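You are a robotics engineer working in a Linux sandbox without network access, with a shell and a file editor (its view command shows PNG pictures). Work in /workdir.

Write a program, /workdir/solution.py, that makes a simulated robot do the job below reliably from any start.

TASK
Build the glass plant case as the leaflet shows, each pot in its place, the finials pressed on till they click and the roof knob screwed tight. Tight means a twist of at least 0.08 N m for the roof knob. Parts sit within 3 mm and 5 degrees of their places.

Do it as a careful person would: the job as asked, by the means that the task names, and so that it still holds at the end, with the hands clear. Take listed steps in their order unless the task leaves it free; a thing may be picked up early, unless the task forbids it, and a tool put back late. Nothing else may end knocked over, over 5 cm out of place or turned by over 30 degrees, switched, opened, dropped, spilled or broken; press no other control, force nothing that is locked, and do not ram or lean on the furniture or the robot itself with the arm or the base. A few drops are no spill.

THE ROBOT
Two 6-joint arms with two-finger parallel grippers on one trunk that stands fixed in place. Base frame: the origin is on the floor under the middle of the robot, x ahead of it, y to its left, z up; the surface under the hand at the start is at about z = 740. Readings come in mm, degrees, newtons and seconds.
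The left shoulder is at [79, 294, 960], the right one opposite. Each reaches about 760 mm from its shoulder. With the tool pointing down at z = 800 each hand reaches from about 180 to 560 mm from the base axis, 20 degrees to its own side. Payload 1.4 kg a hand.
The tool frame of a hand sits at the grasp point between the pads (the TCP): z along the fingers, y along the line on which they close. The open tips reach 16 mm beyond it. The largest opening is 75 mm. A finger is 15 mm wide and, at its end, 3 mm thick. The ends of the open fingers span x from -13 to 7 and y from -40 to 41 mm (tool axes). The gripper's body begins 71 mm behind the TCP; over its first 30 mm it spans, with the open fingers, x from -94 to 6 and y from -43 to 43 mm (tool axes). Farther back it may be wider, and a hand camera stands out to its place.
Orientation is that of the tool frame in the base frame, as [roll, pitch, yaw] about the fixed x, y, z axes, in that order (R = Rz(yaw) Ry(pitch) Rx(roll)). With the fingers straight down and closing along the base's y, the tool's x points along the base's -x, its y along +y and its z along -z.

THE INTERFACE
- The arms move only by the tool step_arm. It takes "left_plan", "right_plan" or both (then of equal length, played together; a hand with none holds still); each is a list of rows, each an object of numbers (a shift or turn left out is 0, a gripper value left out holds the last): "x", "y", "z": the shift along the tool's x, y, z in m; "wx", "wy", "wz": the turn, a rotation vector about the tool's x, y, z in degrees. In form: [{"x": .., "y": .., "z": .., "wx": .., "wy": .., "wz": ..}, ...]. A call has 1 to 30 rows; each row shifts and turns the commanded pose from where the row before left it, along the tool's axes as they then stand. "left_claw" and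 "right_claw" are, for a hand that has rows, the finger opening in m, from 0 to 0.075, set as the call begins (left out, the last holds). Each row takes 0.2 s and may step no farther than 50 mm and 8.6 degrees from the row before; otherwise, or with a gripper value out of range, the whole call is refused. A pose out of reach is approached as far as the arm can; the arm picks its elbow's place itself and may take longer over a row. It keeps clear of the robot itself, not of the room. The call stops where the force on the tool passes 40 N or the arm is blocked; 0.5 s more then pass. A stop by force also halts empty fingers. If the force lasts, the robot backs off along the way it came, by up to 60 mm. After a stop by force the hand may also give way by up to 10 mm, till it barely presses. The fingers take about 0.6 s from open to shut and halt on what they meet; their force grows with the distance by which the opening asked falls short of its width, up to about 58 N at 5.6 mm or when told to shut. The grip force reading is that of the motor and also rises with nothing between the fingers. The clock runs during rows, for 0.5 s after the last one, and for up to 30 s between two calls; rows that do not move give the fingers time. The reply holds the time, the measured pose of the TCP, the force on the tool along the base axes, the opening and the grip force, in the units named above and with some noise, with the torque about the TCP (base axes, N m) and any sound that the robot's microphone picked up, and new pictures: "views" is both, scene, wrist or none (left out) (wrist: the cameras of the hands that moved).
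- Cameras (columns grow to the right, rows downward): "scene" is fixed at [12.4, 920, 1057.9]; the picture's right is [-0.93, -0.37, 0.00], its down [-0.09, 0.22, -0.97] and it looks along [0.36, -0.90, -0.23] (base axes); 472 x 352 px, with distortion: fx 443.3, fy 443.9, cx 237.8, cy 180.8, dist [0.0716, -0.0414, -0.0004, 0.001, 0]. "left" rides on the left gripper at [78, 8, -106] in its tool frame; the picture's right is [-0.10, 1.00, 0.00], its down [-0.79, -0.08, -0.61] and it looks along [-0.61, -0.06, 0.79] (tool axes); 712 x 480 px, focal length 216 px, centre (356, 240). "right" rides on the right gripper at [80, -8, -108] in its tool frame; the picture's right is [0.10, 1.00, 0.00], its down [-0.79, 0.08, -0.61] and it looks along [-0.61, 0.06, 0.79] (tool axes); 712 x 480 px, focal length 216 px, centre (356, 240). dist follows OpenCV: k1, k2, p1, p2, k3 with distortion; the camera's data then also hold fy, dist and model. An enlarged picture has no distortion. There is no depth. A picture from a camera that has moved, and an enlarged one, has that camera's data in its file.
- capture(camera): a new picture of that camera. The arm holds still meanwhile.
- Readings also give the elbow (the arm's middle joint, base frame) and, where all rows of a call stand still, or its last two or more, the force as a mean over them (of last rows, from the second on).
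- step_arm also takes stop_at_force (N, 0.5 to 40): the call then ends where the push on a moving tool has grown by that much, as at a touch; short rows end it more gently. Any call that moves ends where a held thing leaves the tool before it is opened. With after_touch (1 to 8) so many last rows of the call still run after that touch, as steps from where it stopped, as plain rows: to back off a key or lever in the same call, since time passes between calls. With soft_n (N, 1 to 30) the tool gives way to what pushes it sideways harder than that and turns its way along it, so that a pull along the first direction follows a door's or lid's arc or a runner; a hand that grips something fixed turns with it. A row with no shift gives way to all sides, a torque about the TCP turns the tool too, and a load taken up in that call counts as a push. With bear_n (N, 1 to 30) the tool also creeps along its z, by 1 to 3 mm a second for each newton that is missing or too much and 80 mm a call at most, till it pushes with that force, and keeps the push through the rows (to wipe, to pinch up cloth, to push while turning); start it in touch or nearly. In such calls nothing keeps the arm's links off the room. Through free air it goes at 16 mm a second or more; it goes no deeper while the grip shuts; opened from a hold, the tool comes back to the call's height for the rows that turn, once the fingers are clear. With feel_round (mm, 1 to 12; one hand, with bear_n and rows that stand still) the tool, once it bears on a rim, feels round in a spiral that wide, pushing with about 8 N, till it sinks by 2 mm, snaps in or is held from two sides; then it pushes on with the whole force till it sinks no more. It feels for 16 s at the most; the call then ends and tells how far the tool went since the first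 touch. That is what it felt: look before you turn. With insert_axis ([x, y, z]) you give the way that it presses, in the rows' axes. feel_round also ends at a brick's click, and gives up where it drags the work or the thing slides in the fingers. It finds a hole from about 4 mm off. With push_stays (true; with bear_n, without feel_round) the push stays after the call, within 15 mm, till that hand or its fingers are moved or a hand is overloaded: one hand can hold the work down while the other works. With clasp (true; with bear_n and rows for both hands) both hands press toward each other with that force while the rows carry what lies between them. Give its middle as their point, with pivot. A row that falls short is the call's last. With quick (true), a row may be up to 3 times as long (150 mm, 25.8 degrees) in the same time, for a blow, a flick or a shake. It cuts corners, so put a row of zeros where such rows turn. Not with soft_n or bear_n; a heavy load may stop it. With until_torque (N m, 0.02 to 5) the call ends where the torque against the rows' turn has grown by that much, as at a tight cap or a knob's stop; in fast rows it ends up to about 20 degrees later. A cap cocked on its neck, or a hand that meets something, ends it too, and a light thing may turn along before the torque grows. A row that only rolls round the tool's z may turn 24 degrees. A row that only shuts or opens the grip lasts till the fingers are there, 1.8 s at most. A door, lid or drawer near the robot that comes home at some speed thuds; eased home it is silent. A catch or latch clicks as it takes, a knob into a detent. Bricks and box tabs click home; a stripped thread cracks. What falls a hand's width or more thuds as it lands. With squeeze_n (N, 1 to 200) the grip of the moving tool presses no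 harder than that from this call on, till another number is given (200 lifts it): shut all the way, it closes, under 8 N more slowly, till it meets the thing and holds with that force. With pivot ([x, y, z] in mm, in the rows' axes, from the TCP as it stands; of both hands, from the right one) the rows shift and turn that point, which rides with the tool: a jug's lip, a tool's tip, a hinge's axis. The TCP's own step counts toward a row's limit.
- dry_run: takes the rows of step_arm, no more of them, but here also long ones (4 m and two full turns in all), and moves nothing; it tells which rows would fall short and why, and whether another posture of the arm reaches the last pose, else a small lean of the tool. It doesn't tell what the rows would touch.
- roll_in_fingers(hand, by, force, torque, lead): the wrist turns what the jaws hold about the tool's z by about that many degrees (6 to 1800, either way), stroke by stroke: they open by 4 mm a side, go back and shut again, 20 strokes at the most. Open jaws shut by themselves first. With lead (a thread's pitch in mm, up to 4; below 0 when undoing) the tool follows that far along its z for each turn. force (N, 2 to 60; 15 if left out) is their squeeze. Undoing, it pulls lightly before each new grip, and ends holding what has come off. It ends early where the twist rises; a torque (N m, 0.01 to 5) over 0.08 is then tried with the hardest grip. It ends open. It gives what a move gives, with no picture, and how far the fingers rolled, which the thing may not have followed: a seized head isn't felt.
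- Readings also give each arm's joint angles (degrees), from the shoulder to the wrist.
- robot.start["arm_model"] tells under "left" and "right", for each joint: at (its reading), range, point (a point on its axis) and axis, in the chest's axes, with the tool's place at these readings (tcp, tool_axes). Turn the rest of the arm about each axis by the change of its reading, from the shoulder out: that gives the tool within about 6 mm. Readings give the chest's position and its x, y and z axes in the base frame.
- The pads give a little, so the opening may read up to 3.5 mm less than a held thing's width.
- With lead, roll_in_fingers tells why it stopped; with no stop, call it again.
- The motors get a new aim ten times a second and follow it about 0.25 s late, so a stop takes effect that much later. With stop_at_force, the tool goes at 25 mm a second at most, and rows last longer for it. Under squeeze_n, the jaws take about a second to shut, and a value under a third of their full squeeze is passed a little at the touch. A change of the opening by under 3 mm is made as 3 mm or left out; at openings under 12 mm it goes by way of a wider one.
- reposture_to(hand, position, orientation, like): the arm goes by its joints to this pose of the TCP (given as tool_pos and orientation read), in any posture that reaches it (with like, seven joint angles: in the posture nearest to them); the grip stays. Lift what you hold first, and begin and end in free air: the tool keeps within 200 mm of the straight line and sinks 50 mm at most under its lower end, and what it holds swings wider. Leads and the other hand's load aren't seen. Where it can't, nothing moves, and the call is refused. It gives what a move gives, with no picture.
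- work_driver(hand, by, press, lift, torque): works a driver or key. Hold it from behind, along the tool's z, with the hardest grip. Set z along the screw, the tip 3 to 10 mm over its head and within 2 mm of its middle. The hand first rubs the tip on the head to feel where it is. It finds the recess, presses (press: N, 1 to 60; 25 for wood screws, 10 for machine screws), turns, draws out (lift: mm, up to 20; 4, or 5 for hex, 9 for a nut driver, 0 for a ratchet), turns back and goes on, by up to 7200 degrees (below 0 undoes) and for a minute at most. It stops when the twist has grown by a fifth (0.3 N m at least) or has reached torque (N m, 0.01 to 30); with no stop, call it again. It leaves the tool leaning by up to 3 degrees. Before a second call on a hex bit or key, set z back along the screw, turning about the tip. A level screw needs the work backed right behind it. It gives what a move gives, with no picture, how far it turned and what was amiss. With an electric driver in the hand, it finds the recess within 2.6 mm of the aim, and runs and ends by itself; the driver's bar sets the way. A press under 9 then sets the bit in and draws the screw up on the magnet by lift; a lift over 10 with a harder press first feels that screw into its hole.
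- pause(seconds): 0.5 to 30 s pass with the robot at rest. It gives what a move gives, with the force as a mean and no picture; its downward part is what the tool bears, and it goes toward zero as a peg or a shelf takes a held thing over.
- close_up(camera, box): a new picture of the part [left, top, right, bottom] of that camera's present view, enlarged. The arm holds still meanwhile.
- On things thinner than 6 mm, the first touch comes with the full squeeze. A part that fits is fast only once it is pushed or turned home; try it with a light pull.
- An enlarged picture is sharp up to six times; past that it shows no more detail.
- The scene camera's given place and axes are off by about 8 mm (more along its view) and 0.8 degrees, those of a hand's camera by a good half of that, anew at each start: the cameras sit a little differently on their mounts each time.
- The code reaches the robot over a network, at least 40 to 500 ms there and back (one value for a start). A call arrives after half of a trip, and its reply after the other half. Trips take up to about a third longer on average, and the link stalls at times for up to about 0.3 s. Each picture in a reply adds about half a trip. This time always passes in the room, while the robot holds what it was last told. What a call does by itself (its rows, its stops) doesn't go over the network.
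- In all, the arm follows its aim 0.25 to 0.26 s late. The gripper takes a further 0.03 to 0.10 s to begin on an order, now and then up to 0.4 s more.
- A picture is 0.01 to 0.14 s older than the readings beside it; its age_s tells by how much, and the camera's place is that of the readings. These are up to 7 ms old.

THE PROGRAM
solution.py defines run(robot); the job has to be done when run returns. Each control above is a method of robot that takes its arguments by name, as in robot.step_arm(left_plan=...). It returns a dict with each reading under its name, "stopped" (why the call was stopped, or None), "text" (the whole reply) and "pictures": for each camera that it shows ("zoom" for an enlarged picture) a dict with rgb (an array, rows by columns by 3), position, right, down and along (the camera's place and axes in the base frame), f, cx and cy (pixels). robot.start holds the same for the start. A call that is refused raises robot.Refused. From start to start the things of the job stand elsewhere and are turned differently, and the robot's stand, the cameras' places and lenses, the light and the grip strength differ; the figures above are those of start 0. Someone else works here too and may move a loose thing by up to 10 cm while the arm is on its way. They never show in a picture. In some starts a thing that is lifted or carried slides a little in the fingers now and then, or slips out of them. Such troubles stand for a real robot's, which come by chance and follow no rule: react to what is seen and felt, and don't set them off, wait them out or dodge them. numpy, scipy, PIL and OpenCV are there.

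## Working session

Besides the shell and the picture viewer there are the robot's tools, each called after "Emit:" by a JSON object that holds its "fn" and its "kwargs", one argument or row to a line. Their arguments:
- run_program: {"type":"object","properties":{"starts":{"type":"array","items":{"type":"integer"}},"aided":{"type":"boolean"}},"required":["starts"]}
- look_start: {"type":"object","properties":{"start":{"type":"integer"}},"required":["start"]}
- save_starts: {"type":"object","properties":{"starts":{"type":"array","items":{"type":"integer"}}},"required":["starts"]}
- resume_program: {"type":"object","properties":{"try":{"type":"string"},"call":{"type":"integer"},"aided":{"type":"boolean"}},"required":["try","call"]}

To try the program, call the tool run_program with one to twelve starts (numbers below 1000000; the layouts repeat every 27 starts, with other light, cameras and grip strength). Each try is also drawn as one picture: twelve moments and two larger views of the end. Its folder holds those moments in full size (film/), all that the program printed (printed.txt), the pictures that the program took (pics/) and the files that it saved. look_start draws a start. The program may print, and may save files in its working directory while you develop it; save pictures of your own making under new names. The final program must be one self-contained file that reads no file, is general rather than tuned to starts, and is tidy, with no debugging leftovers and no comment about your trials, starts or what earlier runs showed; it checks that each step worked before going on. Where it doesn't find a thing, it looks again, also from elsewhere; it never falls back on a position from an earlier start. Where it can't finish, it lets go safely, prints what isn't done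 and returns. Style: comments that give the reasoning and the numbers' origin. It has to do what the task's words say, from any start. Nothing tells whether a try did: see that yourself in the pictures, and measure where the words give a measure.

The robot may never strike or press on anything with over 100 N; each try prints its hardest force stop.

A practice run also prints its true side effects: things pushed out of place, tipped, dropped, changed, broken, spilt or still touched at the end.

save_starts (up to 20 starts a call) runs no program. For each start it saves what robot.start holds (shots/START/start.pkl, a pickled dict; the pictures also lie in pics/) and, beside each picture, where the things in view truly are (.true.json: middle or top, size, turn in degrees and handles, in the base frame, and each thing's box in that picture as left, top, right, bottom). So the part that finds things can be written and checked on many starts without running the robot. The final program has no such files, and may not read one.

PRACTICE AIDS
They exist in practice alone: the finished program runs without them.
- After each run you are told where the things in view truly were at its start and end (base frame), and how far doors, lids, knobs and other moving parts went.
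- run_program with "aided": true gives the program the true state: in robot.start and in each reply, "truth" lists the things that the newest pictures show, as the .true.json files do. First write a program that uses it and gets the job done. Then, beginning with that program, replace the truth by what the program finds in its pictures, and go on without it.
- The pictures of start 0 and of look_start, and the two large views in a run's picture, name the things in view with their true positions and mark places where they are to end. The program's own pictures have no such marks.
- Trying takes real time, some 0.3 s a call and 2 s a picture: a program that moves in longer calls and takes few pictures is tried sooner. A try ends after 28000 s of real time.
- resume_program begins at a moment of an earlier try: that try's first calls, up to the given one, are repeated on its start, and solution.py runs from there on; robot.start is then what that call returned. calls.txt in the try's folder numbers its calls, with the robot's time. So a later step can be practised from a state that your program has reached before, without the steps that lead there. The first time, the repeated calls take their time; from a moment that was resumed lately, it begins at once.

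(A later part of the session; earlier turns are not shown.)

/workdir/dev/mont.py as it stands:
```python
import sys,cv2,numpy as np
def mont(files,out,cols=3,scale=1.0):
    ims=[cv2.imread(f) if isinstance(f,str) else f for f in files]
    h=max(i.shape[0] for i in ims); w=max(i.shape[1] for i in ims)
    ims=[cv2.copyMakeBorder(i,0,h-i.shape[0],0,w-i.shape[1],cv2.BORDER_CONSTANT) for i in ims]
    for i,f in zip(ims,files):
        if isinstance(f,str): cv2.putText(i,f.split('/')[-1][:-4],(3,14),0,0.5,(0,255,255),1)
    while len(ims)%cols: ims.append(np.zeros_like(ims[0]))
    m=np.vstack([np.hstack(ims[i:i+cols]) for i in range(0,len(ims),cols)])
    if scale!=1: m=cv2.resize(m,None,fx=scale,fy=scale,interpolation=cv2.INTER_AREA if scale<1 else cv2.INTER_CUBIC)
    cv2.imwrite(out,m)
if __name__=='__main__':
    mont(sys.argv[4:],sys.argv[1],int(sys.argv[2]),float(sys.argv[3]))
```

View /tmp/a.png

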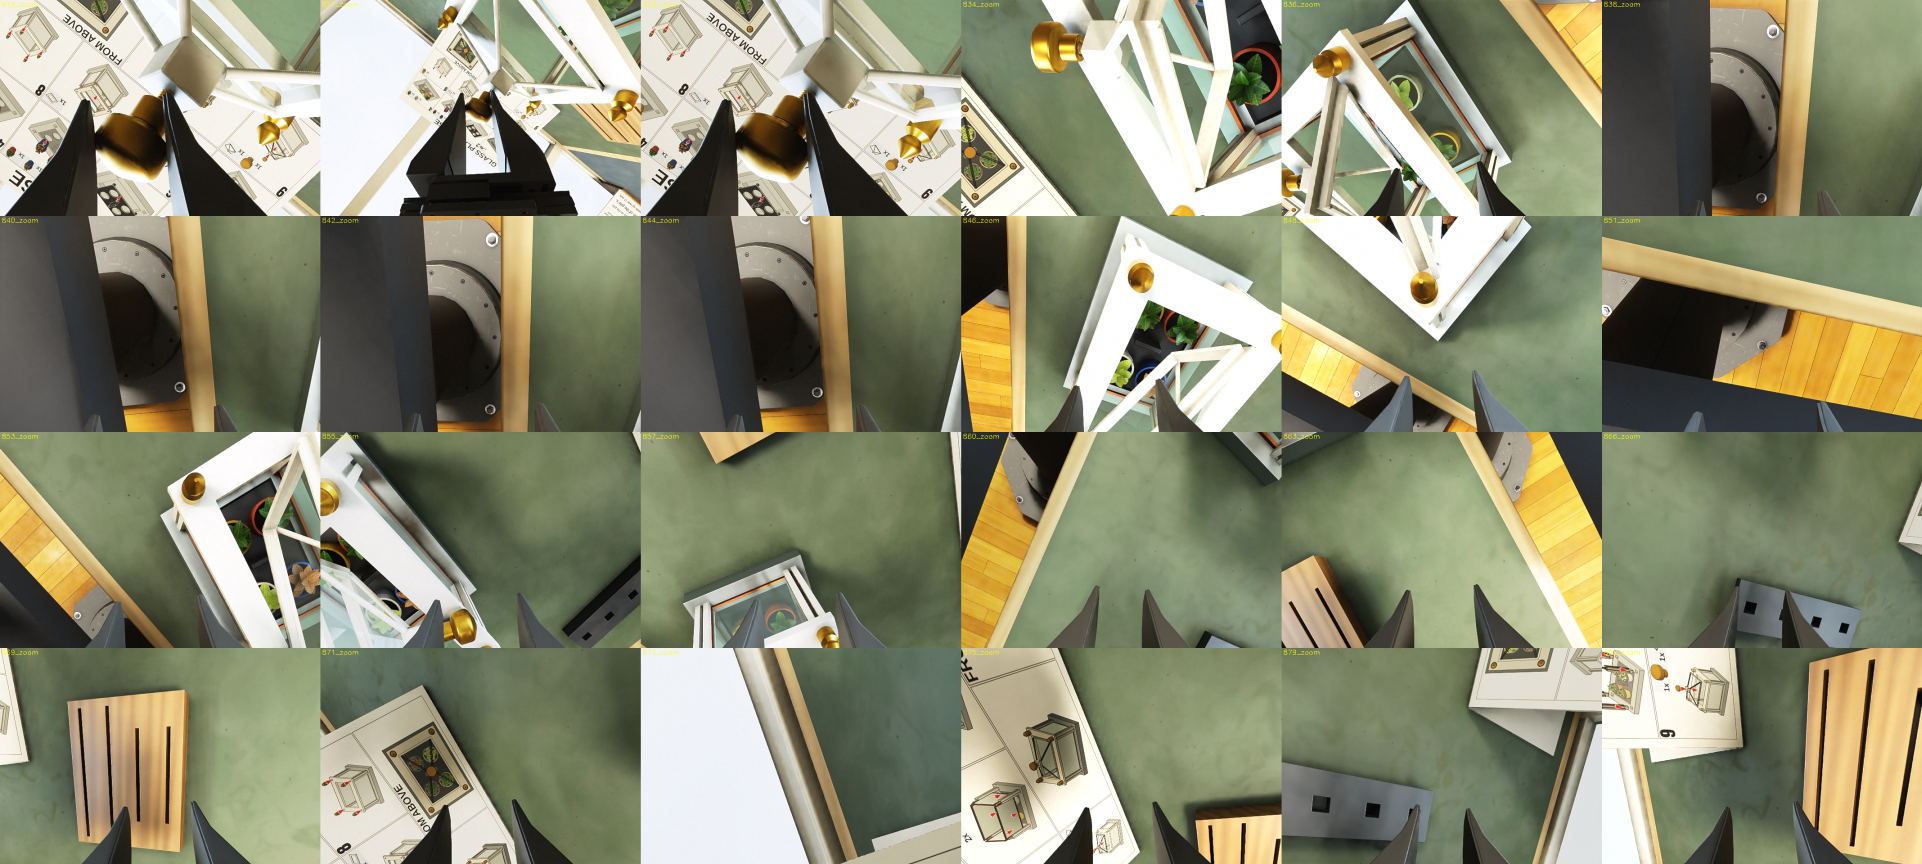

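View /tmp/b.png

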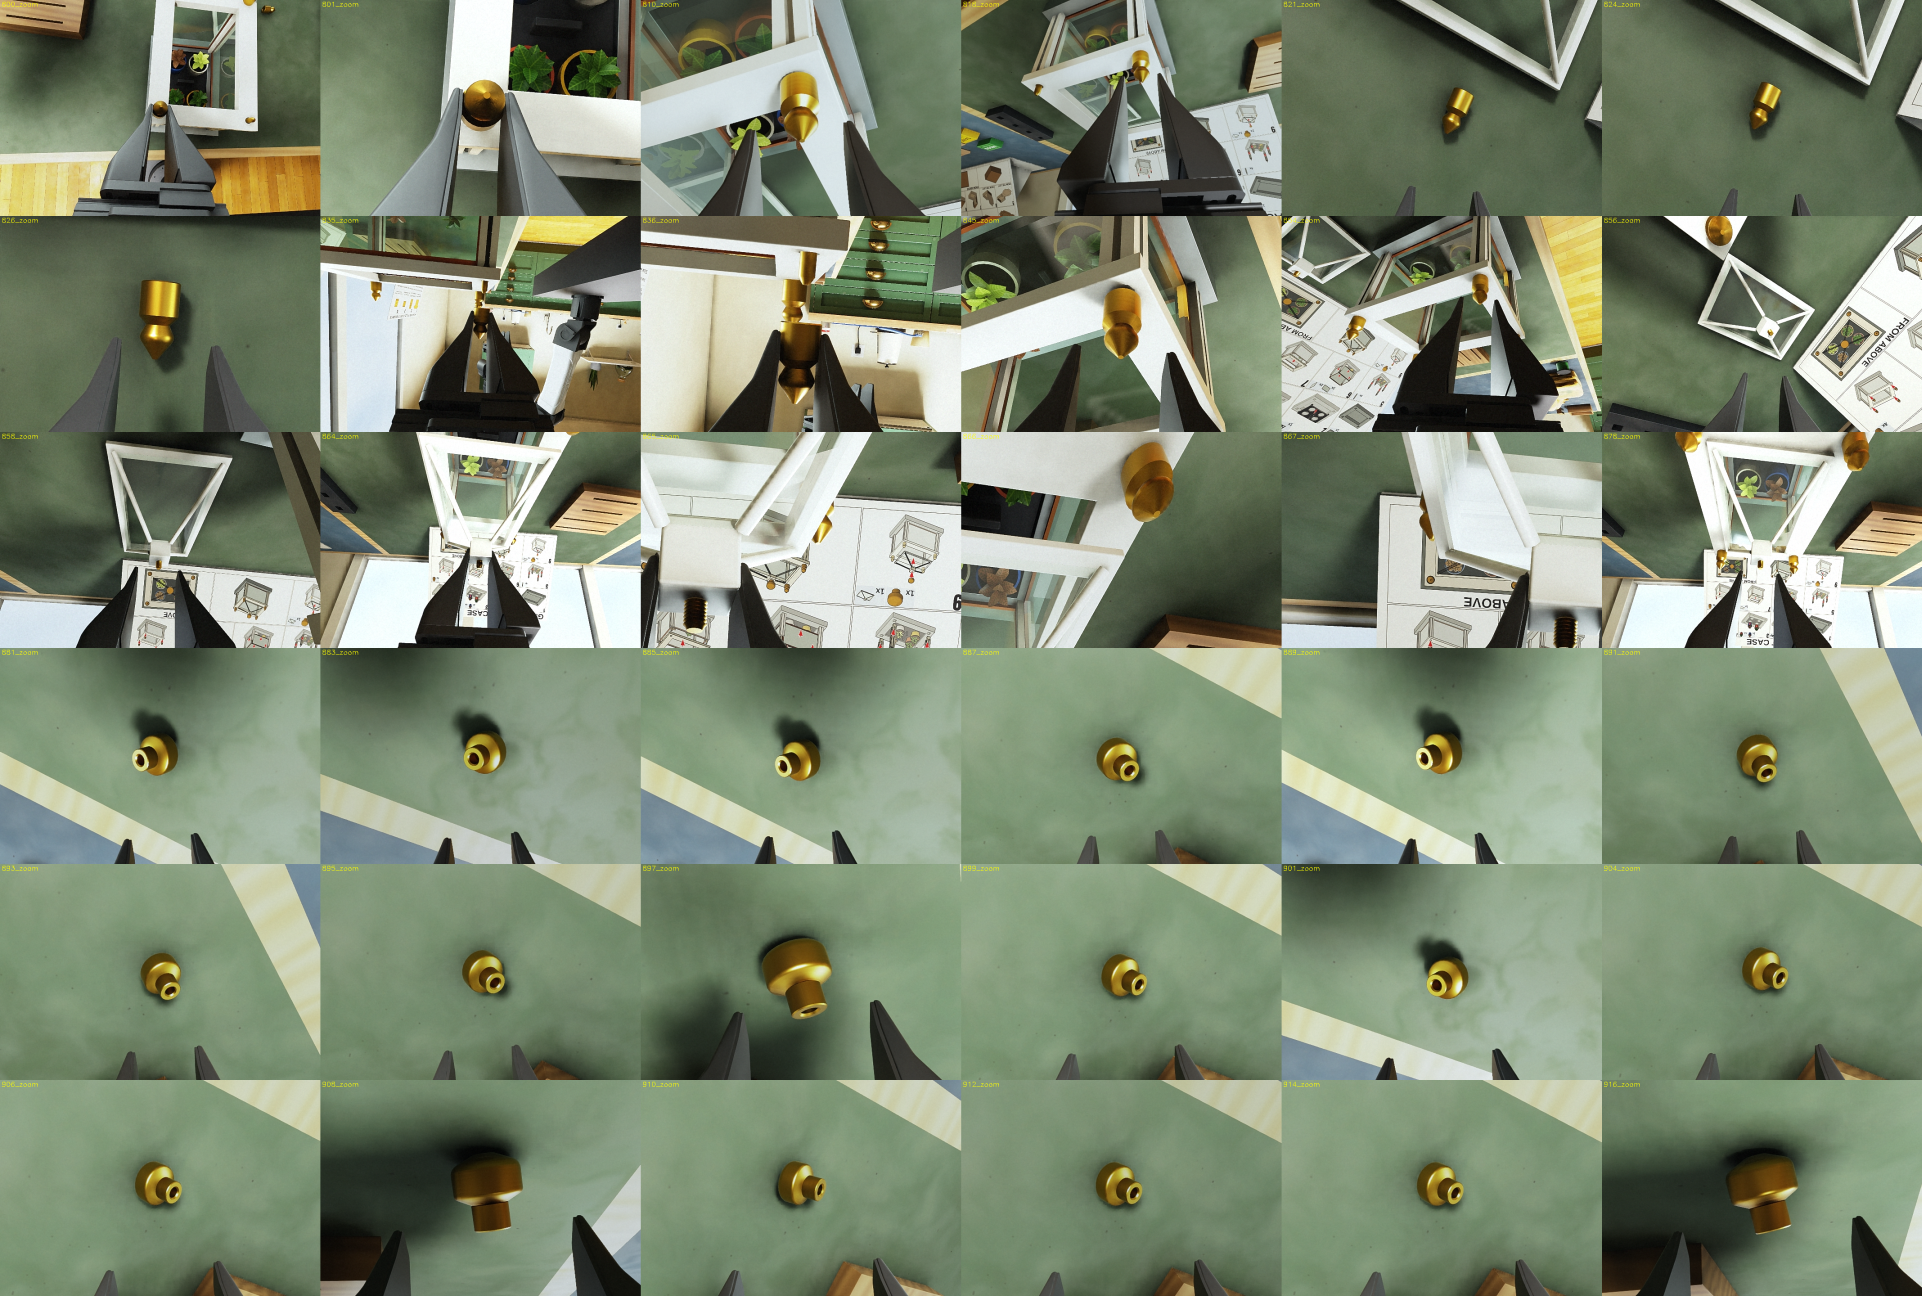

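```bash
cd /workdir && sed -n 2080,2363p solution.py
```

```text
# Taking and setting down. The last millimetres always go by what the hand's own camera sees of
# the part and of its seat, so that the arm's remaining errors cancel.
# ---------------------------------------------------------------------------------------------

IN_HAND = (1.2, 0.4, 1.2, 0.6, 1.5, 0.6)  # how a part may be off in the tool frame; the pads fix y
TIGHT = 0.2  # N m: well over the 0.08 that count as tight, so as to stand clear of the reading's noise


class Hands(Planner):
    def see(self, things, views, doubt, pose=None):
        """Fits things that are fixed to one another; unless that is clear, also with more doubt."""
        shape, blockers = as_one(things), self.blockers(things)
        views = [view.behind(blockers) for view in views]
        best, to_beat = None, 0.42 if things[0] is self.roof else 0.5  # its white ribs fade against the case
        for factor in (1, 3, 7):
            fit = fit_pose(shape, things[0].pose if pose is None else pose, factor * doubt, views)
            if fit.good(to_beat):
                best, to_beat = fit.pose, fit.share + 0.06
                if fit.share > (0.65 if fit.surprise < 1.8 else 0.84):
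                    break
        if best is None:
            raise Trouble("the %s is not where it was expected" % things[0].name)
        return best

    def can_show(self, view, thing):
        return len(visible_edges(thing.shape, thing.pose, view.behind(self.blockers([thing])))) > 45

    def look_again(self, thing, arm=None, like=None):
        """Looks from well above at a thing on the table. Says whether it had moved."""
        before = thing.pose
        view = self.look_at(thing.middle, thing.shape.radius + 55, self.family(thing), arm and [arm], like)
        merit, seen, _ = self.judge(thing, before, [view], 4, 4)
        if thing is self.knob and lean_of(before) > 45:
            merit *= 0.8  # its stances look much alike, so all are tried
        thing.put(NOWHERE)
        if merit < 0.75:  # a holder that is off by one hole would still fit quite well
            search = Search([view.behind(self.blockers())], 4, before[:2, 3], [thing.shape.radius + 110] * 2)
            rival = self.guesses(thing, search, thing.kind.stances, 4)[0]
            if rival[0] > merit + 0.08:
                merit, seen, _ = rival
        if merit > 0.45:
            thing.lay(seen)
        elif not self.look_for([thing], before[:3, 3]):
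            if not len(thing.kind.grips) or thing is self.plinth:
                thing.put(before)  # what it holds is still to be kept clear of
            raise Trouble("the %s was not found" % thing.name)
        self.bar_sides()
        # Of the poses that look alike, the one nearest to the old one is the true one.
        if lean_of(thing.pose) < 45:
            thing.put(min(thing.pose @ thing.kind.spins, key=lambda pose: gap(pose, before)[1]))
        return norm(place_of(before, thing.shape.middle) - thing.middle) > 8 or gap(before, thing.pose)[1] > 8

    def locate(self, thing, seats=()):
        """Finds a part that is not where it should be: in a hole near by, or on the table."""
        near = self.plinth.middle if thing.lost else thing.middle
        thing.put(NOWHERE)
        holes = self.beds if thing.kind is POT and self.grid.base else self.holes.get(thing.kind, ())
        seats = [seat for seat in dict.fromkeys((*seats, *holes))
                 if seat.base and self.is_free(seat) and norm(seat.pose[:2, 3] - near[:2]) < 150]
        pane = thing.kind in self.grooves  # lying flat it is too wide for the fingers
        self.eyes = []
        for seat in sorted(seats, key=lambda seat: norm(seat.pose[:2, 3] - near[:2])) * (3 if pane else 1):
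            view = self.look_at(place_of(seat.pose, thing.shape.middle), thing.shape.radius + 30)
            merit, seen, _ = self.judge(thing, seat.pose, [view], 2)
            if merit > 0.6 and gap(seen, seat.pose)[0] < (15 if pane else 8):  # a pane leans in its slot
                self.eyes = []
                return thing.put(seat.pose, seat.base)
            self.eyes.append(view.eye)
        if pane or not self.look_for([thing], near):
            raise Trouble("the %s was not found" % thing.name)
        self.bar_sides()

    def withdraw(self, arm, distance, opening, wait=3):
        """Opens the fingers and draws them back along themselves, as far as the arm can."""
        arm.held_width = 0.0
        tools = arm.pose @ shift(z=-np.linspace(0, distance, 8))
        reached = np.logical_and.accumulate(arm.kin.slack(arm.joints_for(tools)) > -8)
        arm.slide(tools[max(reached.sum() - 1, 0)], stride=20, wait=wait, opening=max(opening, 13))

    def grasp(self, thing, leg):
        """Closes the fingers on a thing. Gives its pose in the tool frame."""
        arm, kind = leg.arm, thing.kind
        self.travel(arm, thing.pose @ leg.grip @ shift(z=-kind.back), opening=leg.opening)
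        view = arm.view(thing.middle, thing.shape.radius + 25)
        doubt = table_doubt(thing.pose, view, 1.5)
        if thing.base:  # it may lean in its hole, a pane in its slot by 4 degrees
            doubt = np.hstack([doubt, np.diag([0, 0, 0, 2.5 if thing.base is self.rack else 0.6, 0.6, 0])])
        else:
            doubt = np.hstack([doubt, perch_doubt(thing, thing.pose, 3)])
        # Where little of it can show from here, the look from above has to do.
        tool = (self.see([thing], [view], doubt) if self.can_show(view, thing) else thing.pose) @ leg.grip
        if gap(tool, thing.pose @ leg.grip)[0] > 12:
            raise Trouble("the %s has moved" % thing.name)
        try:
            # The joints follow unevenly, so all but a slight correction is made on its own.
            clear = tool @ shift(z=-kind.back)
            off, turned = gap(clear, arm.pose)
            if off + 2 * turned > 5:
                arm.slide(clear)
                arm.settle(clear, within=2)
            free = arm.force
            if (arm.slide(clear @ shift(z=8), tool, stride=20) or gap(tool, arm.pose)[0] > 9
                    or norm(arm.force - free) > 18):
                raise Trouble("the fingers could not get round the %s" % thing.name)
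            arm.settle(tool, within=1.2)
            missed = to_vector(inverse(tool) @ arm.pose)
            arm.set_fingers(0)
            if not max(kind.width - 4.5, 1) < arm.width < leg.opening - 8 or norm(missed[:3]) > 4:
                raise Trouble("the fingers did not close well on the %s" % thing.name)
        except Trouble:
            self.withdraw(arm, kind.back, leg.opening)
            raise
        arm.held_width = arm.width
        # The pads centre it and square it up; along them it stays as it was.
        return inverse(leg.grip @ from_vector(missed * [1, 0, 1, 0, 1, 0]))

    def take(self, thing, leg):
        """Lifts a part. Fingers that come askew turn a slender one to lie along them, and it is left so."""
        arm, home = leg.arm, Seat(thing.local, thing.base)
        local = self.grasp(thing, leg)
        if thing.kind.askew[leg.choice[2]] and thing.kind in (FINIAL, POST):
            return self.let_go(arm, thing)
        within = [] if home.base else self.in_the_way(thing, thing.pose, 0)
        # The fingertips reach 33 mm down a post, so beyond that they would tell if it stayed behind.
        rise = max([34 if thing.kind is POST else LIFT] + [2 * (other.middle[2] - TABLE) + 5 for other in within])
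        thing.local, thing.base, gripped = local, arm, arm.aimed
        if home.base is self.rack:
            self.lean_inwards(arm, thing, home)
        arm.slide(raised(arm.aimed, rise + 3), stride=12)
        if home.base:
            self.lift_clear(arm, thing, home, gripped)

    @staticmethod
    def lean_inwards(arm, pane, slot):
        """A pane that leans away from the light rack's middle wedges ever more as the rack tips up
        with it. Leaning towards the middle, by half its play, it comes free by that."""
        hinge = slot.pose @ shift(z=10)
        wanted = 2 * np.sign(inverse(slot.local)[1, 3])
        lean = np.degrees(np.arcsin(hinge[:3, 1] @ pane.pose[:3, 2]))
        arm.slide(hinge @ turn(X_AXIS, lean - wanted) @ inverse(hinge) @ arm.aimed, stride=8)

    def came_along(self, holder, thing, home, view):
        """Whether the picture shows a holder rather hanging on the lifted part than where it stood."""
        view = view.behind(self.blockers([holder]))
        hanging = shift(*thing.pose[:3, 3] - home.pose[:3, 3]) @ holder.pose
        doubt = np.hstack([table_doubt(hanging, view, 1.0), doubt_about(hanging, thing.pose, [1.5, 1.5, 4, 3, 3, 0.5])])
        stayed = fit_pose(holder.shape, holder.pose, table_doubt(holder.pose, view, 1.0), [view])
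        fit = fit_pose(holder.shape, hanging, doubt, [view])
        return fit.good(max(stayed.share + 0.12, 0.55)) and fit.pose[2, 3] > TABLE + 7

    def lift_clear(self, arm, thing, home, gripped):
        """A part that sticks, or that has slid in the fingers, is still in its holder and would
        take that along. `gripped` is where the tool was before the lift."""
        top = thing.middle[2]
        for _ in range(3):
            view = arm.view(thing.middle, thing.shape.radius + 20)
            doubt = np.hstack([doubt_about(thing.pose, arm.pose, IN_HAND), np.diag([0, 0, 14, 0, 0, 0])])
            fit = fit_pose(thing.shape, thing.pose, doubt, [view.behind(self.blockers([thing]))])
            if self.came_along(home.base, thing, home, view):
                arm.slide(gripped, stride=8)
            elif fit.good() and abs(self.height(thing, fit.pose)) > 5:
                thing.put(fit.pose, arm)
            else:
                return
            if self.height(thing, home.pose) < 11:  # well inside, so it can be gripped anew
                thing.put(home.pose, home.base)
                self.let_go(arm, thing)
                raise Trouble("the %s did not come out of the %s" % (thing.name, home.base.name))
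            arm.slide(raised(arm.aimed, max(top - thing.middle[2], 0)), stride=12)

    @staticmethod
    def feet(thing):
        """The corners of a part's foot, in its own frame."""
        x, y, _ = thing.shape.filling.max(0)
        return np.array([(a * x, b * y, 0) for a, b in CORNERS])

    def see_both(self, arm, thing, seat):
        """Looks at the held part and its seat, whole and close up. Gives the seat's pose."""
        feet = self.feet(thing)
        views = [arm.view(thing.middle, max(thing.shape.radius + 20, 100 if seat.base else 0))]
        if seat.base:
            spots = apply(thing.pose, feet if thing.shape.radius > 76 else [(0, 0, 0)])
            spots = spots[::2] if feet[0, 1] < 5 else spots
            views += [arm.view(spot, 38) for spot in spots if len(spots) < 2 or views[0].shows(spot[None])]
        doubt = doubt_about(thing.pose, arm.pose, IN_HAND)
        try:
            thing.put(self.see([thing], views, doubt), arm)
        except Trouble:
            if seat.base:
                raise
        if not seat.base:
            return seat.pose  # on the table it is set down by touch
        guides = [other for other in self.family(seat.base) if other.kind in seat.guides] or [seat.base]
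        known = guides[0].pose
        off = self.see(guides, views, table_doubt(known, views[0], 1.0)) @ inverse(known)
        if seat is self.seats[KNOB]:  # the roof has a little play on the frame
            views = [view.behind(self.blockers([self.roof])) for view in views]
            play = np.diag([1.2, 1.2, 0.3, 0.1, 0.1, 0.5])
            off = fit_pose(ROOF.shape, off @ self.roof.pose, play, views).pose @ inverse(self.roof.pose)
        return off @ seat.pose

    def hover(self, thing, leg):
        """Brings the part over its seat. Gives the pose at which it will be home, as seen from there."""
        arm, seat = leg.arm, leg.seat
        self.travel(arm, raised(seat.pose @ leg.spin, seat.entry + 12) @ inverse(thing.local))
        for _ in range(3):
            goal = self.see_both(arm, thing, seat) @ leg.spin
            above = raised(goal, seat.entry + 12)
            if norm(apply(above, self.feet(thing)) - apply(thing.pose, self.feet(thing)), axis=1).max() < 9:
                break
            arm.slide(above @ inverse(thing.local))
        return goal

    @staticmethod
    def height(thing, goal):
        return thing.middle[2] - place_of(goal, thing.shape.middle)[2]

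    def lower(self, arm, thing, goal, seat):
        """Lowers the part till it rests on something, and gives its height there. The arm is a
        spring of 1 N per mm far out and 4 close to its base, so the way that it lags behind its
        command tells of a touch better than its force reading."""
        feet = apply(thing.local, self.feet(thing))
        tool = goal @ inverse(thing.local)
        arm.slide(raised(tool, seat.entry + 4))
        arm.settle(raised(tool, seat.entry + 4), feet, seat.aim)
        free, height, weight = min(arm.lag, 1), self.height(thing, goal), arm.force[2]
        softness = np.clip(norm(tool[:2, 3] - arm.kin.base) / 360, 0.6, 1)
        while height > -4:
            # Short steps, so that being caught costs no more than about 25 N.
            step = np.clip(height + 6 - (arm.lag - free), 4, softness * (9 if height > seat.entry - 32 else 13))
            stopped = arm.nudge(raised(tool, height), feet.mean(0), 0.4, step)
            before, height = height, self.height(thing, goal)
            slight = 2.5 if arm.force[2] - weight > 9 else 4.5 if before - height < 0.6 * step else 8
            if stopped or arm.lag - free > slight:
                break
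        return height

    def press_on(self, thing, leg):
        """Grips a part where it sits and pushes harder and harder, till the click or to about 30 N.
        The wrist gives way under the push, so the tool is steered back to its line at each step."""
        arm = leg.arm
        arm.clicked = False
        foot = self.grasp(thing, leg)[:3, 3]
        tool, free = arm.pose, min(arm.force[2], 3)
        arm.held_width = 0.0
        for _ in range(14):
            if (arm.clicked or arm.force[2] - free > 28
                    or arm.nudge(raised(tool, arm.pose[2, 3] - tool[2, 3]), foot, 0.7, 4)):
                break
        self.let_go(arm, thing)

    def level_frame(self, arm, pin):
        """A push on one corner of the frame can tip the rest of it up, where it may stay on a pin's
        point. While it is seen to lean, the shut fingers push on the middle of its highest bar,
        which rocks it till the pins find their holes."""
        frame = self.frame
        flat = frame.pose
        touching = raised(flat, 8.5)  # the grips for this pose end with the fingertips on its top
        tools = touching @ FRAME.spins[:, None] @ FRAME.grips
        for _ in range(5):
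            view = arm.view(frame.middle, frame.shape.radius + 25)
            doubt = np.hstack([table_doubt(flat, view, 1.0), doubt_about(flat, pin.pose, [0, 0, 0.5, 2.5, 2.5, 0])])
            seen = self.see([frame], [view], doubt)
            if lean_of(seen) < 3:  # on a pin's point it leans by 6 degrees or more
                return
            rises = (seen @ inverse(flat) @ tools - tools)[..., 2, 3]
            costs = self.ease(FRAME, touching, 40, self.solids([frame]))[0] - rises / 5
            index, spin, grip = np.unravel_index(costs.argmin(), costs.shape)
            arm, tool = self.arms[index], tools[spin, grip]
            try:
                frame.put(seen, self.plinth)
                self.travel(arm, raised(tool, 40), opening=0)
            finally:
                frame.put(flat, self.plinth)
            arm.slide(raised(tool, -2), stop_at_force=20)
            arm.slide(raised(tool, 40))

    def start_thread(self, arm, knob):
        """The knob sits on just the tip of its stud, and would fall at a touch, till it is turned."""
        axis = shift(*knob.pose[:3, 3])
        tools = axis @ turn(Z_AXIS, -np.arange(0, 200, 6)) @ inverse(axis) @ shift(*arm.sag) @ arm.aimed
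        fine = np.logical_and.accumulate(self.turnable(arm, tools, knob))
        arm.follow(arm.joints_for(shift(*-arm.sag) @ tools[:max(fine.sum(), 1)]), 30, until_torque=0.3)
```

```bash
cd /workdir && sed -n 2419,2676p solution.py
```

```text
    def set_down(self, thing, leg):
        arm, seat = leg.arm, leg.seat
        # If the seen place does not take it, places round that are tried.
        for x, y in ((0, 0), (0, 0), (1.2, 0), (-1.2, 0), (0, 1.2), (0, -1.2)):
            goal = shift(x, y) @ self.hover(thing, leg)
            arm.clicked = False
            height = self.lower(arm, thing, goal, seat)
            if seat is self.seats[KNOB]:  # it drops so little that only a picture can tell
                height = self.height(thing, self.see_both(arm, thing, seat))
            if height < seat.home:
                break
            arm.slide(raised(goal, seat.entry + 12) @ inverse(thing.local), stride=15)
        else:
            raise Trouble("the %s does not go in" % thing.name)
        if seat is self.seats[KNOB]:
            self.start_thread(arm, thing)
        if seat.base:
            thing.put(seat.pose @ leg.spin, seat.base)
        else:
            thing.lay(seat.pose @ leg.spin)
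        self.let_go(arm, thing)
        if seat.base and seat not in (*self.pins, self.seats[KNOB]):  # those are yet to be made fast
            self.check_seated(arm, thing, goal)


# ---------------------------------------------------------------------------------------------
# The job, in the leaflet's order
# ---------------------------------------------------------------------------------------------

class Job(Hands):
    def __init__(self, robot):
        super().__init__(robot)
        self.leg = None  # the latest one
        self.waiting = []  # parts for which room is being made
        self.front = 1  # which of the plinth's long sides faces the robot

    @contextlib.contextmanager
    def optional(self):
        """For what only makes the job easier: trouble just ends it, unless a hand is left loaded."""
        try:
            yield
        except Trouble:
            if any(map(self.carried, self.arms)):
                raise

    def make_room(self, thing):
        """Sees to it that a hand can get at a part: puts its neighbours aside, or draws it in."""
        near = sorted((other for other in self.loose() if other not in self.waiting + [thing]),
                      key=lambda other: norm(other.middle - thing.middle))[:4]
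        choices = [others for count in (0, 1, 2) for others in itertools.combinations(near, count)]
        rakes = [self.frame] * (thing.kind in (POT, KNOB, FINIAL)) + [self.roof] * (thing.kind is FINIAL)
        rakes = [rake for rake in rakes if rake in self.loose() and not thing.perched(thing.pose)]
        for rake, others in itertools.product([None] + rakes, choices):
            solids = self.solids([thing, rake, *others])
            if self.rake_way(thing, rake, solids) if rake else self.takeable(thing, solids):
                break
        else:
            return
        kept_clear, waiting = self.kept_clear, self.waiting
        try:
            self.waiting = waiting + [thing]
            self.kept_clear = kept_clear + [block(235, 110, 0, 50, -105) @ shift(*-thing.pose[:2, 3], -TABLE)]
            for other in others:
                self.carry(other, None)
            if rake:
                self.draw_in(thing, rake)
        finally:
            self.kept_clear, self.waiting = kept_clear, waiting

    def draw_in(self, thing, rake):
        self.look_again(thing)
        way = self.rake_way(thing, rake, self.solids([thing, rake]))
        if way:
            self.carry(rake, way[0])
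            near = way[1] @ inverse(way[0].pose) @ rake.pose
            self.drag(rake, rake, self.slide_leg(rake, rake, near, self.solids([thing, rake]))[1])
            thing.put(shift(*raked(thing, rake.pose) - thing.middle) @ thing.pose)
            self.carry(rake, None)
            self.look_again(thing)

    def fetch(self, thing, seat, detour, failed):
        """Looks once more where a part is, and picks it up for its next leg."""
        if thing.lost:
            self.locate(thing)
        for _ in range(3):
            self.make_room(thing)
            leg = self.plan(thing, seat, detour, failed)
            like = leg.arm.joints_for(thing.pose @ leg.grip @ shift(z=-100))
            if not self.look_again(thing.base or thing, leg.arm, like):
                break
        self.leg = leg
        self.take(thing, leg)

    def recover(self, thing, troubles):
        """After trouble with a part: gets the hand into free air and finds out how things stand."""
        leg = self.leg
        if thing.base in self.arms and leg.arm.slipped:
            thing.put(thing.pose)
            self.withdraw(leg.arm, thing.kind.back, leg.opening, 1)
            self.locate(thing, [leg.seat])
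        elif thing.base in self.arms:
            if leg.seat.base:
                depth = leg.seat.entry + 12 - self.height(thing, leg.seat.pose)
                if depth > 3 and norm(thing.pose[:2, 3] - leg.seat.pose[:2, 3]) < 20:
                    leg.arm.slide(raised(leg.arm.pose, depth), stride=15)
                with contextlib.suppress(Trouble):  # the seat is looked at again from close by in any case
                    self.look_again(leg.seat.base)
        elif thing.base and troubles > 1:
            self.look_again(thing.base)
            self.locate(thing, [leg.seat] if leg else [])
        elif not thing.lost and troubles == 2:
            self.look_again(thing)

    def carry(self, thing, seat):
        """Brings a part to its seat, by as many legs as it takes; with no seat, out of the way."""
        self.leg = self.leg if thing.base in self.arms else None
        legs, failed, upset = 0, [], False
        while legs < 9:
            try:
                if upset:
                    upset = False
                    self.recover(thing, len(failed))
                detour = DETOUR * (1 + legs)
                if thing.base in self.arms:
                    self.leg = self.plan(thing, seat, detour, failed, self.leg)
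                else:
                    self.fetch(thing, seat, detour, failed)
                if thing.base in self.arms:
                    self.set_down(thing, self.leg)
                    if self.leg.seat is seat or not seat:
                        return
                legs += 1
            except Trouble as trouble:
                failed += [self.leg] * (3 if thing.lost else 1)  # two searches at most
                legs, upset = 0, True
                if len(failed) > 5:
                    raise
                print("The %s needs another try: %s." % (thing.name, trouble))
        raise Trouble("the %s could not be brought to its place" % thing.name)

    def clear_way(self, thing, goal, stuck):
        """Puts aside what is in a thing's way. What cannot be moved is added to `stuck`."""
        for other in self.in_the_way(thing, goal):
            if other not in stuck:
                with self.optional():
                    self.plan(other, None)
                    self.carry(other, None)
                if other in self.in_the_way(thing, goal, 5):
                    stuck.append(other)
                    return False
        return True

    def drag(self, thing, handle, leg):
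        """Slides a thing over the table to the leg's seat, by a handle that is part of it."""
        arm = leg.arm
        local = self.grasp(handle, leg) @ inverse(handle.pose) @ thing.pose
        try:
            tool = leg.seat.pose @ inverse(local)
            arm.slide(tool, stride=16)
            # The soft arm trails by up to 3 mm for each newton of friction, which is made up for.
            for _ in range(3):
                off = gap(tool, arm.pose)[0]
                if off < 5 or arm.nudge(tool, (0, 0, 0), min(0.9, 25 / off)):
                    break
        finally:
            thing.lay(arm.pose @ local)
            arm.held_width = 0.0
            self.let_go(arm, handle)
        self.look_again(thing, arm)

    def reserve(self, site):
        """Keeps what is put aside from where the plinth and the rack will go."""
        self.kept_clear = self.swept(self.plinth, site) + self.swept(self.rack, self.rack_site())
        self.coming = block(104, 79, 0, 190)[None] @ inverse(site)

    def site_plinth(self):
        plinth, stuck = self.plinth, [self.rack, self.stand, self.easel]
        for _ in range(8):
            leg = self.best_site(stuck)
            if not leg:
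                break
            self.reserve(leg.seat.pose)
            with self.optional():
                if self.clear_way(plinth, leg.seat.pose, stuck) and not self.look_again(plinth, leg.arm):
                    self.drag(plinth, plinth, leg)
        self.reserve(plinth.pose)
        self.front = 1 if plinth.pose[0, 1] > 0 else -1

    def site_rack(self):
        """Pulls the rack by its first pane as far as is needed, and takes it back by the last."""
        rack = self.rack
        for _ in range(4):
            site, panes = self.rack_site(), self.family(rack)[1:]
            if gap(site, rack.pose)[0] < 1:
                return
            with self.optional():
                self.clear_way(rack, site, [self.plinth, self.stand, self.easel])
                if not self.look_again(rack):
                    pane = min(panes, key=lambda pane: pane.local[1, 3])
                    cost, leg = self.slide_leg(rack, pane, site, self.solids([rack, *panes]))
                    if np.isfinite(cost):
                        self.rack_home = rack.pose if self.rack_home is None else self.rack_home
                        self.drag(rack, pane, leg)

    def gather(self):
        """Moves the parts that the case would shut in, or that lie out of reach, while there is
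        room and the frame is at hand."""
        for thing in (self.frame, self.knob, *self.finials, self.roof):
            with self.optional():
                if thing.lost:
                    self.locate(thing)
                later = np.concatenate([self.solids(self.loose() + self.posts + self.panes), self.coming])
                if not self.takeable(thing, later):
                    self.carry(thing, None)

    def plant(self, colour):
        """The leaflet shows the case with a long side to the front, which is the one nearer to the
        robot: orange and blue stand at the back, orange and yellow on the left."""
        x, y = {"orange": (-36, 22), "blue": (36, 22), "yellow": (-36, -22), "white": (36, -22)}[colour]
        seat = self.beds[GRID_HOLES.index((self.front * x, self.front * y))]
        pot = next(pot for pot in self.pots if colour in pot.name)
        if not self.takeable(pot, self.solids(self.loose())):
            self.site_rack()
        self.carry(pot, seat)

    def fit_next(self, things, seats):
        """Takes the part that is easiest to get at to the hardest of the free seats."""
        loose = [thing for thing in things if thing.base is not self.plinth]
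        thing = min(loose, key=lambda thing: min(norm(thing.middle - (*arm.kin.base, TABLE)) for arm in self.arms))
        seat = self.hardest(thing.kind, seats)
        self.carry(thing, seat)
        return thing, seat

    def fit_pane(self, pane):
        self.site_rack()
        self.carry(pane, self.hardest(pane.kind, self.grooves[pane.kind]))

    def fit_finial(self):
        """The leaning hand that brings a finial is too soft to press it home, so it is gripped
        anew from above."""
        finial, pin = self.fit_next(self.finials, self.pins)
        failed = []
        while not self.leg.arm.clicked:
            if len(failed) > 3:
                raise Trouble("a finial did not click")
            self.leg = self.plan(finial, pin, np.inf, failed)
            failed.append(self.leg)
            try:
                self.press_on(finial, self.leg)
                with self.optional():
                    self.level_frame(self.leg.arm, pin)
            except Trouble as trouble:
                print("The finial needs another push: %s." % trouble)
                self.look_again(self.plinth)
                self.locate(finial, [pin])
                if not finial.base:
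                    self.carry(finial, pin)
```

```bash
cd /workdir/dev && f=$(ls ../runs/079_start179/pics/*zoom.png | tail -n 66 | head -n 30); python3 mont.py /tmp/a.png 6 0.45 $f; grep -n "def knob_kind" -A32 ../solution.py; grep -n "^class Kind" -A50 ../solution.py; grep -n "def perched" -B22 -A40 ../solution.py; grep -n "def perch_doubt" -A10 ../solution.py; grep -n "def judge" -A60 ../solution.py
```

```text
677:def knob_kind():
678-    """Once fallen, it may rest on its rim, on the edges of its rim and its stem, or on its dome."""
679-    shape = turned_shape([(7, 0), (7, 9), (12.9, 13.3), (12.9, 22.4), (11.5, 24.5), (1, 29.3)])
680-    stances = np.eye(4), lying(shape, 12.9), lying(shape, 6.4, 67), shift(z=29.3) @ turn(Y_AXIS, 180)
681-    rough = [pinches((0, 0, 18), 8, (0, 47, 52, 55)), toppled_grips(stances[3], 18, 8, headings=(0,))]
682-    rough += [toppled_grips(stance, 17, 8, headings=range(0, 360, 15)) for stance in stances[1:3]]
683-    return Kind(shape, 24, 26, 32, [pinches((0, 0, 18), 8, (15, 30, 40))], rough, stances, brass=True)
684-
685-
686-TILTS = (-30, -15, 0, 15, 30, 44)  # beyond these, the camera or the wrist would touch the table
687-PLINTH = Kind(plinth_shape(), 2, 26.9, 24,
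688-              [pinches((x, 59.5, 17), 7, TILTS[1:5], (0, 180)) for x in range(-56, 57, 14)]
689-              + [pinches((84.5, y, 17), 7, TILTS[1:5], (90, 270)) for y in range(-32, 33, 16)])
690-GRID = Kind(grid_shape(), 2, 5.6, 30, [pinches((0, y, 27), 10, np.arange(-30, 46, 7.5), (90,)) for y in (0, -6)])
691-# A pane is held deep, since the arm can't point down far out when it is high up. At other tilts
692-# than these, the fingers or the camera would meet a post.
693-LONG_PANE = Kind(pane_shape(75.5), 2, 3, 62, [pointing((-4, 0, 74), 0, (13, 19, 25, 30))])
694-SHORT_PANE = Kind(pane_shape(50.5), 2, 3, 62, [pointing((-4, 0, 74), 0, (23, 27))])
695-FRAME = Kind(frame_shape(), 2, 24.1, 22,
696-             [pinches((0, 55, 5), 3.5, TILTS, (0, 180)), pinches((80, 0, 5), 3.5, TILTS, (90, 270))])
697-ROOF = Kind(roof_shape(), 2, 20, 34, [pinches((0, 0, 56), 6, TILTS, (0, 90))],
698-            [pinches((0, 0, 56), 6, (52, 58, 63), (0, 45, 90, 135))])
699-FINIAL, KNOB, POT, POST = finial_kind(), knob_kind(), pot_kind(), post_kind()
700-STAND, RACK = Kind(stand_shape(), 2), Kind(rack_shape(), 1)
701-EASEL = Kind(easel_shape(), 1)
702-
703-# Shares of red, green and blue in the pictures.
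704-BRASS = (0.51, 0.37, 0.12)
705-POT_COLOURS = {"orange": (0.58, 0.28, 0.14), "blue": (0.19, 0.32, 0.49),
706-               "yellow": (0.50, 0.39, 0.11), "white": (0.35, 0.34, 0.31)}
707-
708-
709-# ---------------------------------------------------------------------------------------------
600:class Kind:
601-    """How things of one shape are found and held.
602-
603-    fold:    how many times the shape repeats round its z
604-    width:   what is between the fingers
605-    back:    from how far off the fingers come, to start clear of it
606-    grips:   tool poses in its frame with which it can be set in its place
607-    rough:   further grips, only good for bringing it to a better spot or for turning it
608-    stances: how it may lie on the table, the usual way first
609-    """
610-
611-    def __init__(self, shape, fold, width=0, back=0, grips=(), rough=(), stances=(np.eye(4),), brass=False):
612-        self.shape, self.fold, self.width, self.back = shape, fold, width, back
613-        self.spins = turn(Z_AXIS, np.arange(fold) * 360 / fold)
614-        self.exact = sum(map(len, grips))
615-        self.grips = np.concatenate([np.zeros((0, 4, 4)), *grips, *rough])
616-        self.openings = max(width, 6) + np.where(np.arange(len(self.grips)) < self.exact, 14, 28)
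617-        slant = np.abs(self.grips[:, 2, 1])  # of the line on which the fingers close, to its z
618-        self.level, self.askew = slant < 0.25, (slant >= 0.25) & (slant < 0.85)
619-        self.stances, self.brass = stances, brass
620-
621-    @property
622-    def sparse(self):
623-        """The same with fewer ways to hold it, for quick estimates."""
624-        other = copy.copy(self)
625-        other.spins, other.grips = thinned(self.spins, 12), self.grips[:self.exact]
626-        other.level, other.askew = self.level[:self.exact], self.askew[:self.exact]
627-        return other
628-
629-
630-def lying(shape, height, lean=90):
631-    """The stance of a thing on its side, with its top towards +x and its origin at this height."""
632-    return shift(-shape.middle[2], 0, height) @ turn(Y_AXIS, lean)
633-
634-
635-def toppled_grips(stance, z, below, tilts=(-31, -15, 0, 20, 35, 46, 52), headings=(0, 180)):
636-    """Grips at a point of the axis of a thing that has fallen over. A hand that leans far towards
637-    its foot can stand it up; the others can lay it down in a better direction for that."""
638-    return inverse(stance) @ pinches(place_of(stance, (0, 0, z)), below, tilts, headings)
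639-
640-
641-ASKEW = np.add.outer((0, 180), (0, 25, -25, 50, -50)).ravel()  # headings along a lying thing and askew to it
642-
643-
644-def finial_kind():
645-    """A finial lies on its side and ends upright, so the hand's two tilts add up to a right angle.
646-    It is held as deep as the mat and the frame allow, or the least slide would lose it."""
647-    shape = turned_shape([(7.3, 0), (7.3, 12.9), (4.5, 16), (6.4, 20.1), (6.2, 21.7), (1, 29)])
648-    stance = lying(shape, 7.3)
649-    high, low, middle = apply(stance, [(0, 0, z) for z in (9.4, 8.6, 7)])  # on its collar
650-    grips = [pinches(high, 6.4, (-31,)), pinches(low, 6.4, (45, 50), (180,))]
1250-        self.name, self.kind, self.shape = name, kind, kind.shape
1251-        self.local, self.base = local, base
1252-
1253-    @property
1254-    def pose(self):
1255-        return self.base.pose @ self.local if self.base else self.local
1256-
1257-    @property
1258-    def middle(self):
1259-        return place_of(self.pose, self.shape.middle)
1260-
1261-    @property
1262-    def lost(self):
1263-        return self.pose[2, 3] < 0
1264-
1265-    def put(self, pose, base=None):
1266-        self.base = base
1267-        self.local = inverse(base.pose) @ pose if base else pose
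1268-
1269-    def stance(self, pose):
1270-        return min(self.kind.stances, key=lambda stance: abs(lean_of(stance) - lean_of(pose)))
1271-
1272:    def perched(self, pose):
1273-        """Whether at this pose it would lie on top of something, rather than on the table."""
1274-        return place_of(pose - self.stance(pose), self.shape.middle)[2] > TABLE + PERCH / 2
1275-
1276-    def lay(self, seen):
1277-        """Notes that it lies loose: on the table in the stance nearest to how it was seen, or else
1278-        just as it was seen."""
1279-        stance, perched = self.stance(seen), self.perched(seen)
1280-        yaw = bearing(seen[:, 2]) if lean_of(stance) > 45 else yaw_of(seen)
1281-        if perched:
1282-            stance = turn(Y_AXIS, lean_of(seen)) if lean_of(stance) > 45 else turn(Z_AXIS, -yaw) @ seen
1283-        x, y, z = place_of(seen - turn(Z_AXIS, yaw) @ stance, self.shape.middle)
1284-        self.put(flat_pose(x, y, z if perched else TABLE, yaw) @ stance)
1285-
1286-
1287-class Bench:
1288-    # The table (set low, since fingertips must come close to it), the arms' platform with their
1289-    # feet and its mast, and a ceiling below what the mast carries.
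1290-    FIXED = [box(0, 2000, -2000, 2000, 0, TABLE - 3), box(-300, 176, -420, 420, 780, 850),
1291-             block(55, 55, 850, 1010, 68, 300), block(55, 55, 850, 1010, 68, -300),
1292-             block(50, 50, 850, 2000, -50), block(2000, 2000, 1400, 2000)]
1293-    PACE = np.array([7, 7, 6, 4, 4, 2.5])  # about how many mm the hand moves per degree of a joint
1294-
1295-    def __init__(self, robot):
1296-        self.arms = [Arm(robot, "left"), Arm(robot, "right")]
1297-        self.barred = []  # further room that is kept out of
1298-        self.mat = None  # its corners
1299-        self.span = None  # the least and the greatest y at which a hand may come down
1300-        self.things = []
1301-        self.plinth = self.add("plinth", PLINTH)
1302-        self.rack, self.stand = self.add("pane rack", RACK), self.add("post stand", STAND)
1303-        self.easel, self.frame = self.add("leaflet", EASEL), self.add("frame", FRAME)
1304-        self.roof, self.grid = self.add("roof", ROOF), self.add("grid", GRID)
1305-        self.knob = self.add("knob", KNOB)
1306-        self.pots = [self.add("pot", POT) for _ in range(4)]
1307-        self.finials = [self.add("finial", FINIAL) for _ in range(4)]
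1308-        self.posts = [self.add("post", POST, shift(x, 0, 5), self.stand) for x in (-69, -23, 23, 69)]
1309-        self.panes = [self.add("pane", SHORT_PANE if y < 0 else LONG_PANE, shift(0, y, 5), self.rack)
1310-                      for y in SLOTS]
1311-
1312-    def add(self, *details):
1511:def perch_doubt(thing, T, degrees):
1512-    """What has fallen on top of something else may also lean, and lie higher or lower."""
1513-    middle = shift(*place_of(T, thing.shape.middle))
1514-    return doubt_about(T, middle, thing.perched(T) * degrees * np.array([0, 0, 0.3, 1, 1, 0]))
1515-
1516-
1517-def as_one(things):
1518-    return Group([(thing.shape, inverse(things[0].pose) @ thing.pose) for thing in things])
1519-
1520-
1521-class Survey(Bench):
1614:    def judge(self, thing, guess, views, spun, rocked=0):
1615-        """Fits a thing in the two views that should show most of it. Gives a merit (true ones
1616-        reach 0.6 to 0.95), the pose and the colour within its outline."""
1617-        family = self.family(thing) if thing is self.stand else [thing]  # the stand is dark, its posts white
1618-        shape, blockers = as_one(family), self.blockers(family)
1619-        views = [view.behind(blockers) for view in views if view.shows(apply(guess, thing.shape.hull)).any()]
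1620-        views.sort(key=lambda view: -len(visible_edges(thing.shape, guess, view))
1621-                   * (view.f / norm(view.eye - guess[:3, 3])) ** 1.5)
1622-        unsure = 3 if thing.kind.brass else 1.3  # its dark rim can make brass look smaller, so farther
1623-        leaning = perch_doubt(thing, guess, rocked)
1624-        fits = [fit_pose(shape, guess, np.hstack([table_doubt(guess, view, 4, unsure, spun), leaning]), [view])
1625-                for view in views[:2]]
1626-        if not fits:
1627-            return 0.0, guess, None
1628-        merit = np.mean([max(fit.share * min(fit.count / 20, 1) - 0.008 * fit.surprise ** 2, 0) for fit in fits])
1629-        if thing.kind.brass:
1630-            merit *= np.mean([brassiness(thing.shape, fit.pose, view) for fit, view in zip(fits, views)])
1631-        colours = outline_colours(thing.shape, fits[0].pose, views[0], 2) if thing.kind is POT else np.ones((1, 3))
1632-        colour = np.median(shares(colours), 0)
1633-        unlike = {name + " pot": norm(colour - usual) for name, usual in POT_COLOURS.items()}
1634-        if unlike.get(thing.name, 0) > min(unlike.values()) + 0.15:  # more than orange differs from yellow
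1635-            merit /= 2
1636-        return merit, fits[0].pose, colour
1637-
1638-    def guesses(self, thing, search, stances, count):
1639-        """Where the search's views may show such a thing, best first."""
1640-        kind, guesses = thing.kind, [(0.0, NOWHERE, None)]
1641-        others = self.solids()[len(self.FIXED + self.barred):]
1642-        x, y = search.cells[..., 0], search.cells[..., 1]
1643-        # Beyond the table's front rim is the floor; to the sides, a part may have been moved by 100 mm.
1644-        liking = (x > self.mat[:, 0].min() - 25) & (y > self.span[0] - 50) & (y < self.span[1] + 50)
1645-        if kind is POST:  # the pale rim round the mat looks like one
1646-            liking &= self.on_mat(search.cells) > 5
1647-        if kind.brass:
1648-            liking = liking * (np.clip(search.brass(9), 0, 0.15) + 0.02)
1649-        step = int(np.clip(300 / thing.shape.radius, 2, 15))  # so that no edge is skipped by over 5 mm
1650-        for stance in stances:
1651-            lopsided = lean_of(stance) > 45 or self.family(thing)[1:]
1652-            yaws = range(0, 360 if lopsided else 360 // kind.fold, step)
1653-            if kind is EASEL:  # it faces the robot from behind the work
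1654-                liking &= (x > self.plinth.pose[0, 3] + 70) & (x < self.mat[:, 0].min() + 540)
1655-                yaws = range(-30, 31, step)
1656-            perched = thing.perched(raised(stance, TABLE))
1657-            room = depth_outside(others, search.cells + (0, 0, 12 + PERCH * perched)) > 5
1658-            if perched:
1659-                room &= depth_outside(others, search.cells + (0, 0, 3)) < 0
1660-            for T in search.places(plan_edges(as_one(self.family(thing)), stance), yaws, count, liking * room):
1661-                guess = self.judge(thing, T @ stance, search.views, step, 10)
1662-                # The yellow pot passes for brass, but two things can't share a place.
1663-                if kind is EASEL or depth_outside(others, apply(guess[1], thing.shape.hull)).min() > -5 - 5 * perched:
1664-                    guesses.append(guess)
1665-        return sorted(guesses, key=lambda guess: -guess[0])
1666-
1667-    def find(self, things, search, stances):
1668-        """Finds those of these alike things that are lost. A doubtful guess gets a close look."""
1669-        missing = [thing for thing in things if thing.lost]
1670-        kind, vain = things[0].kind, []
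1671-        count = 5 + len(missing) * (8 if kind.brass else 3)
1672-        for merit, pose, colour in self.guesses(missing[0], search, stances, count):
1673-            middle = place_of(pose, kind.shape.middle)
1674-            if not missing or merit < 0.3 or len(vain) > 3:
```

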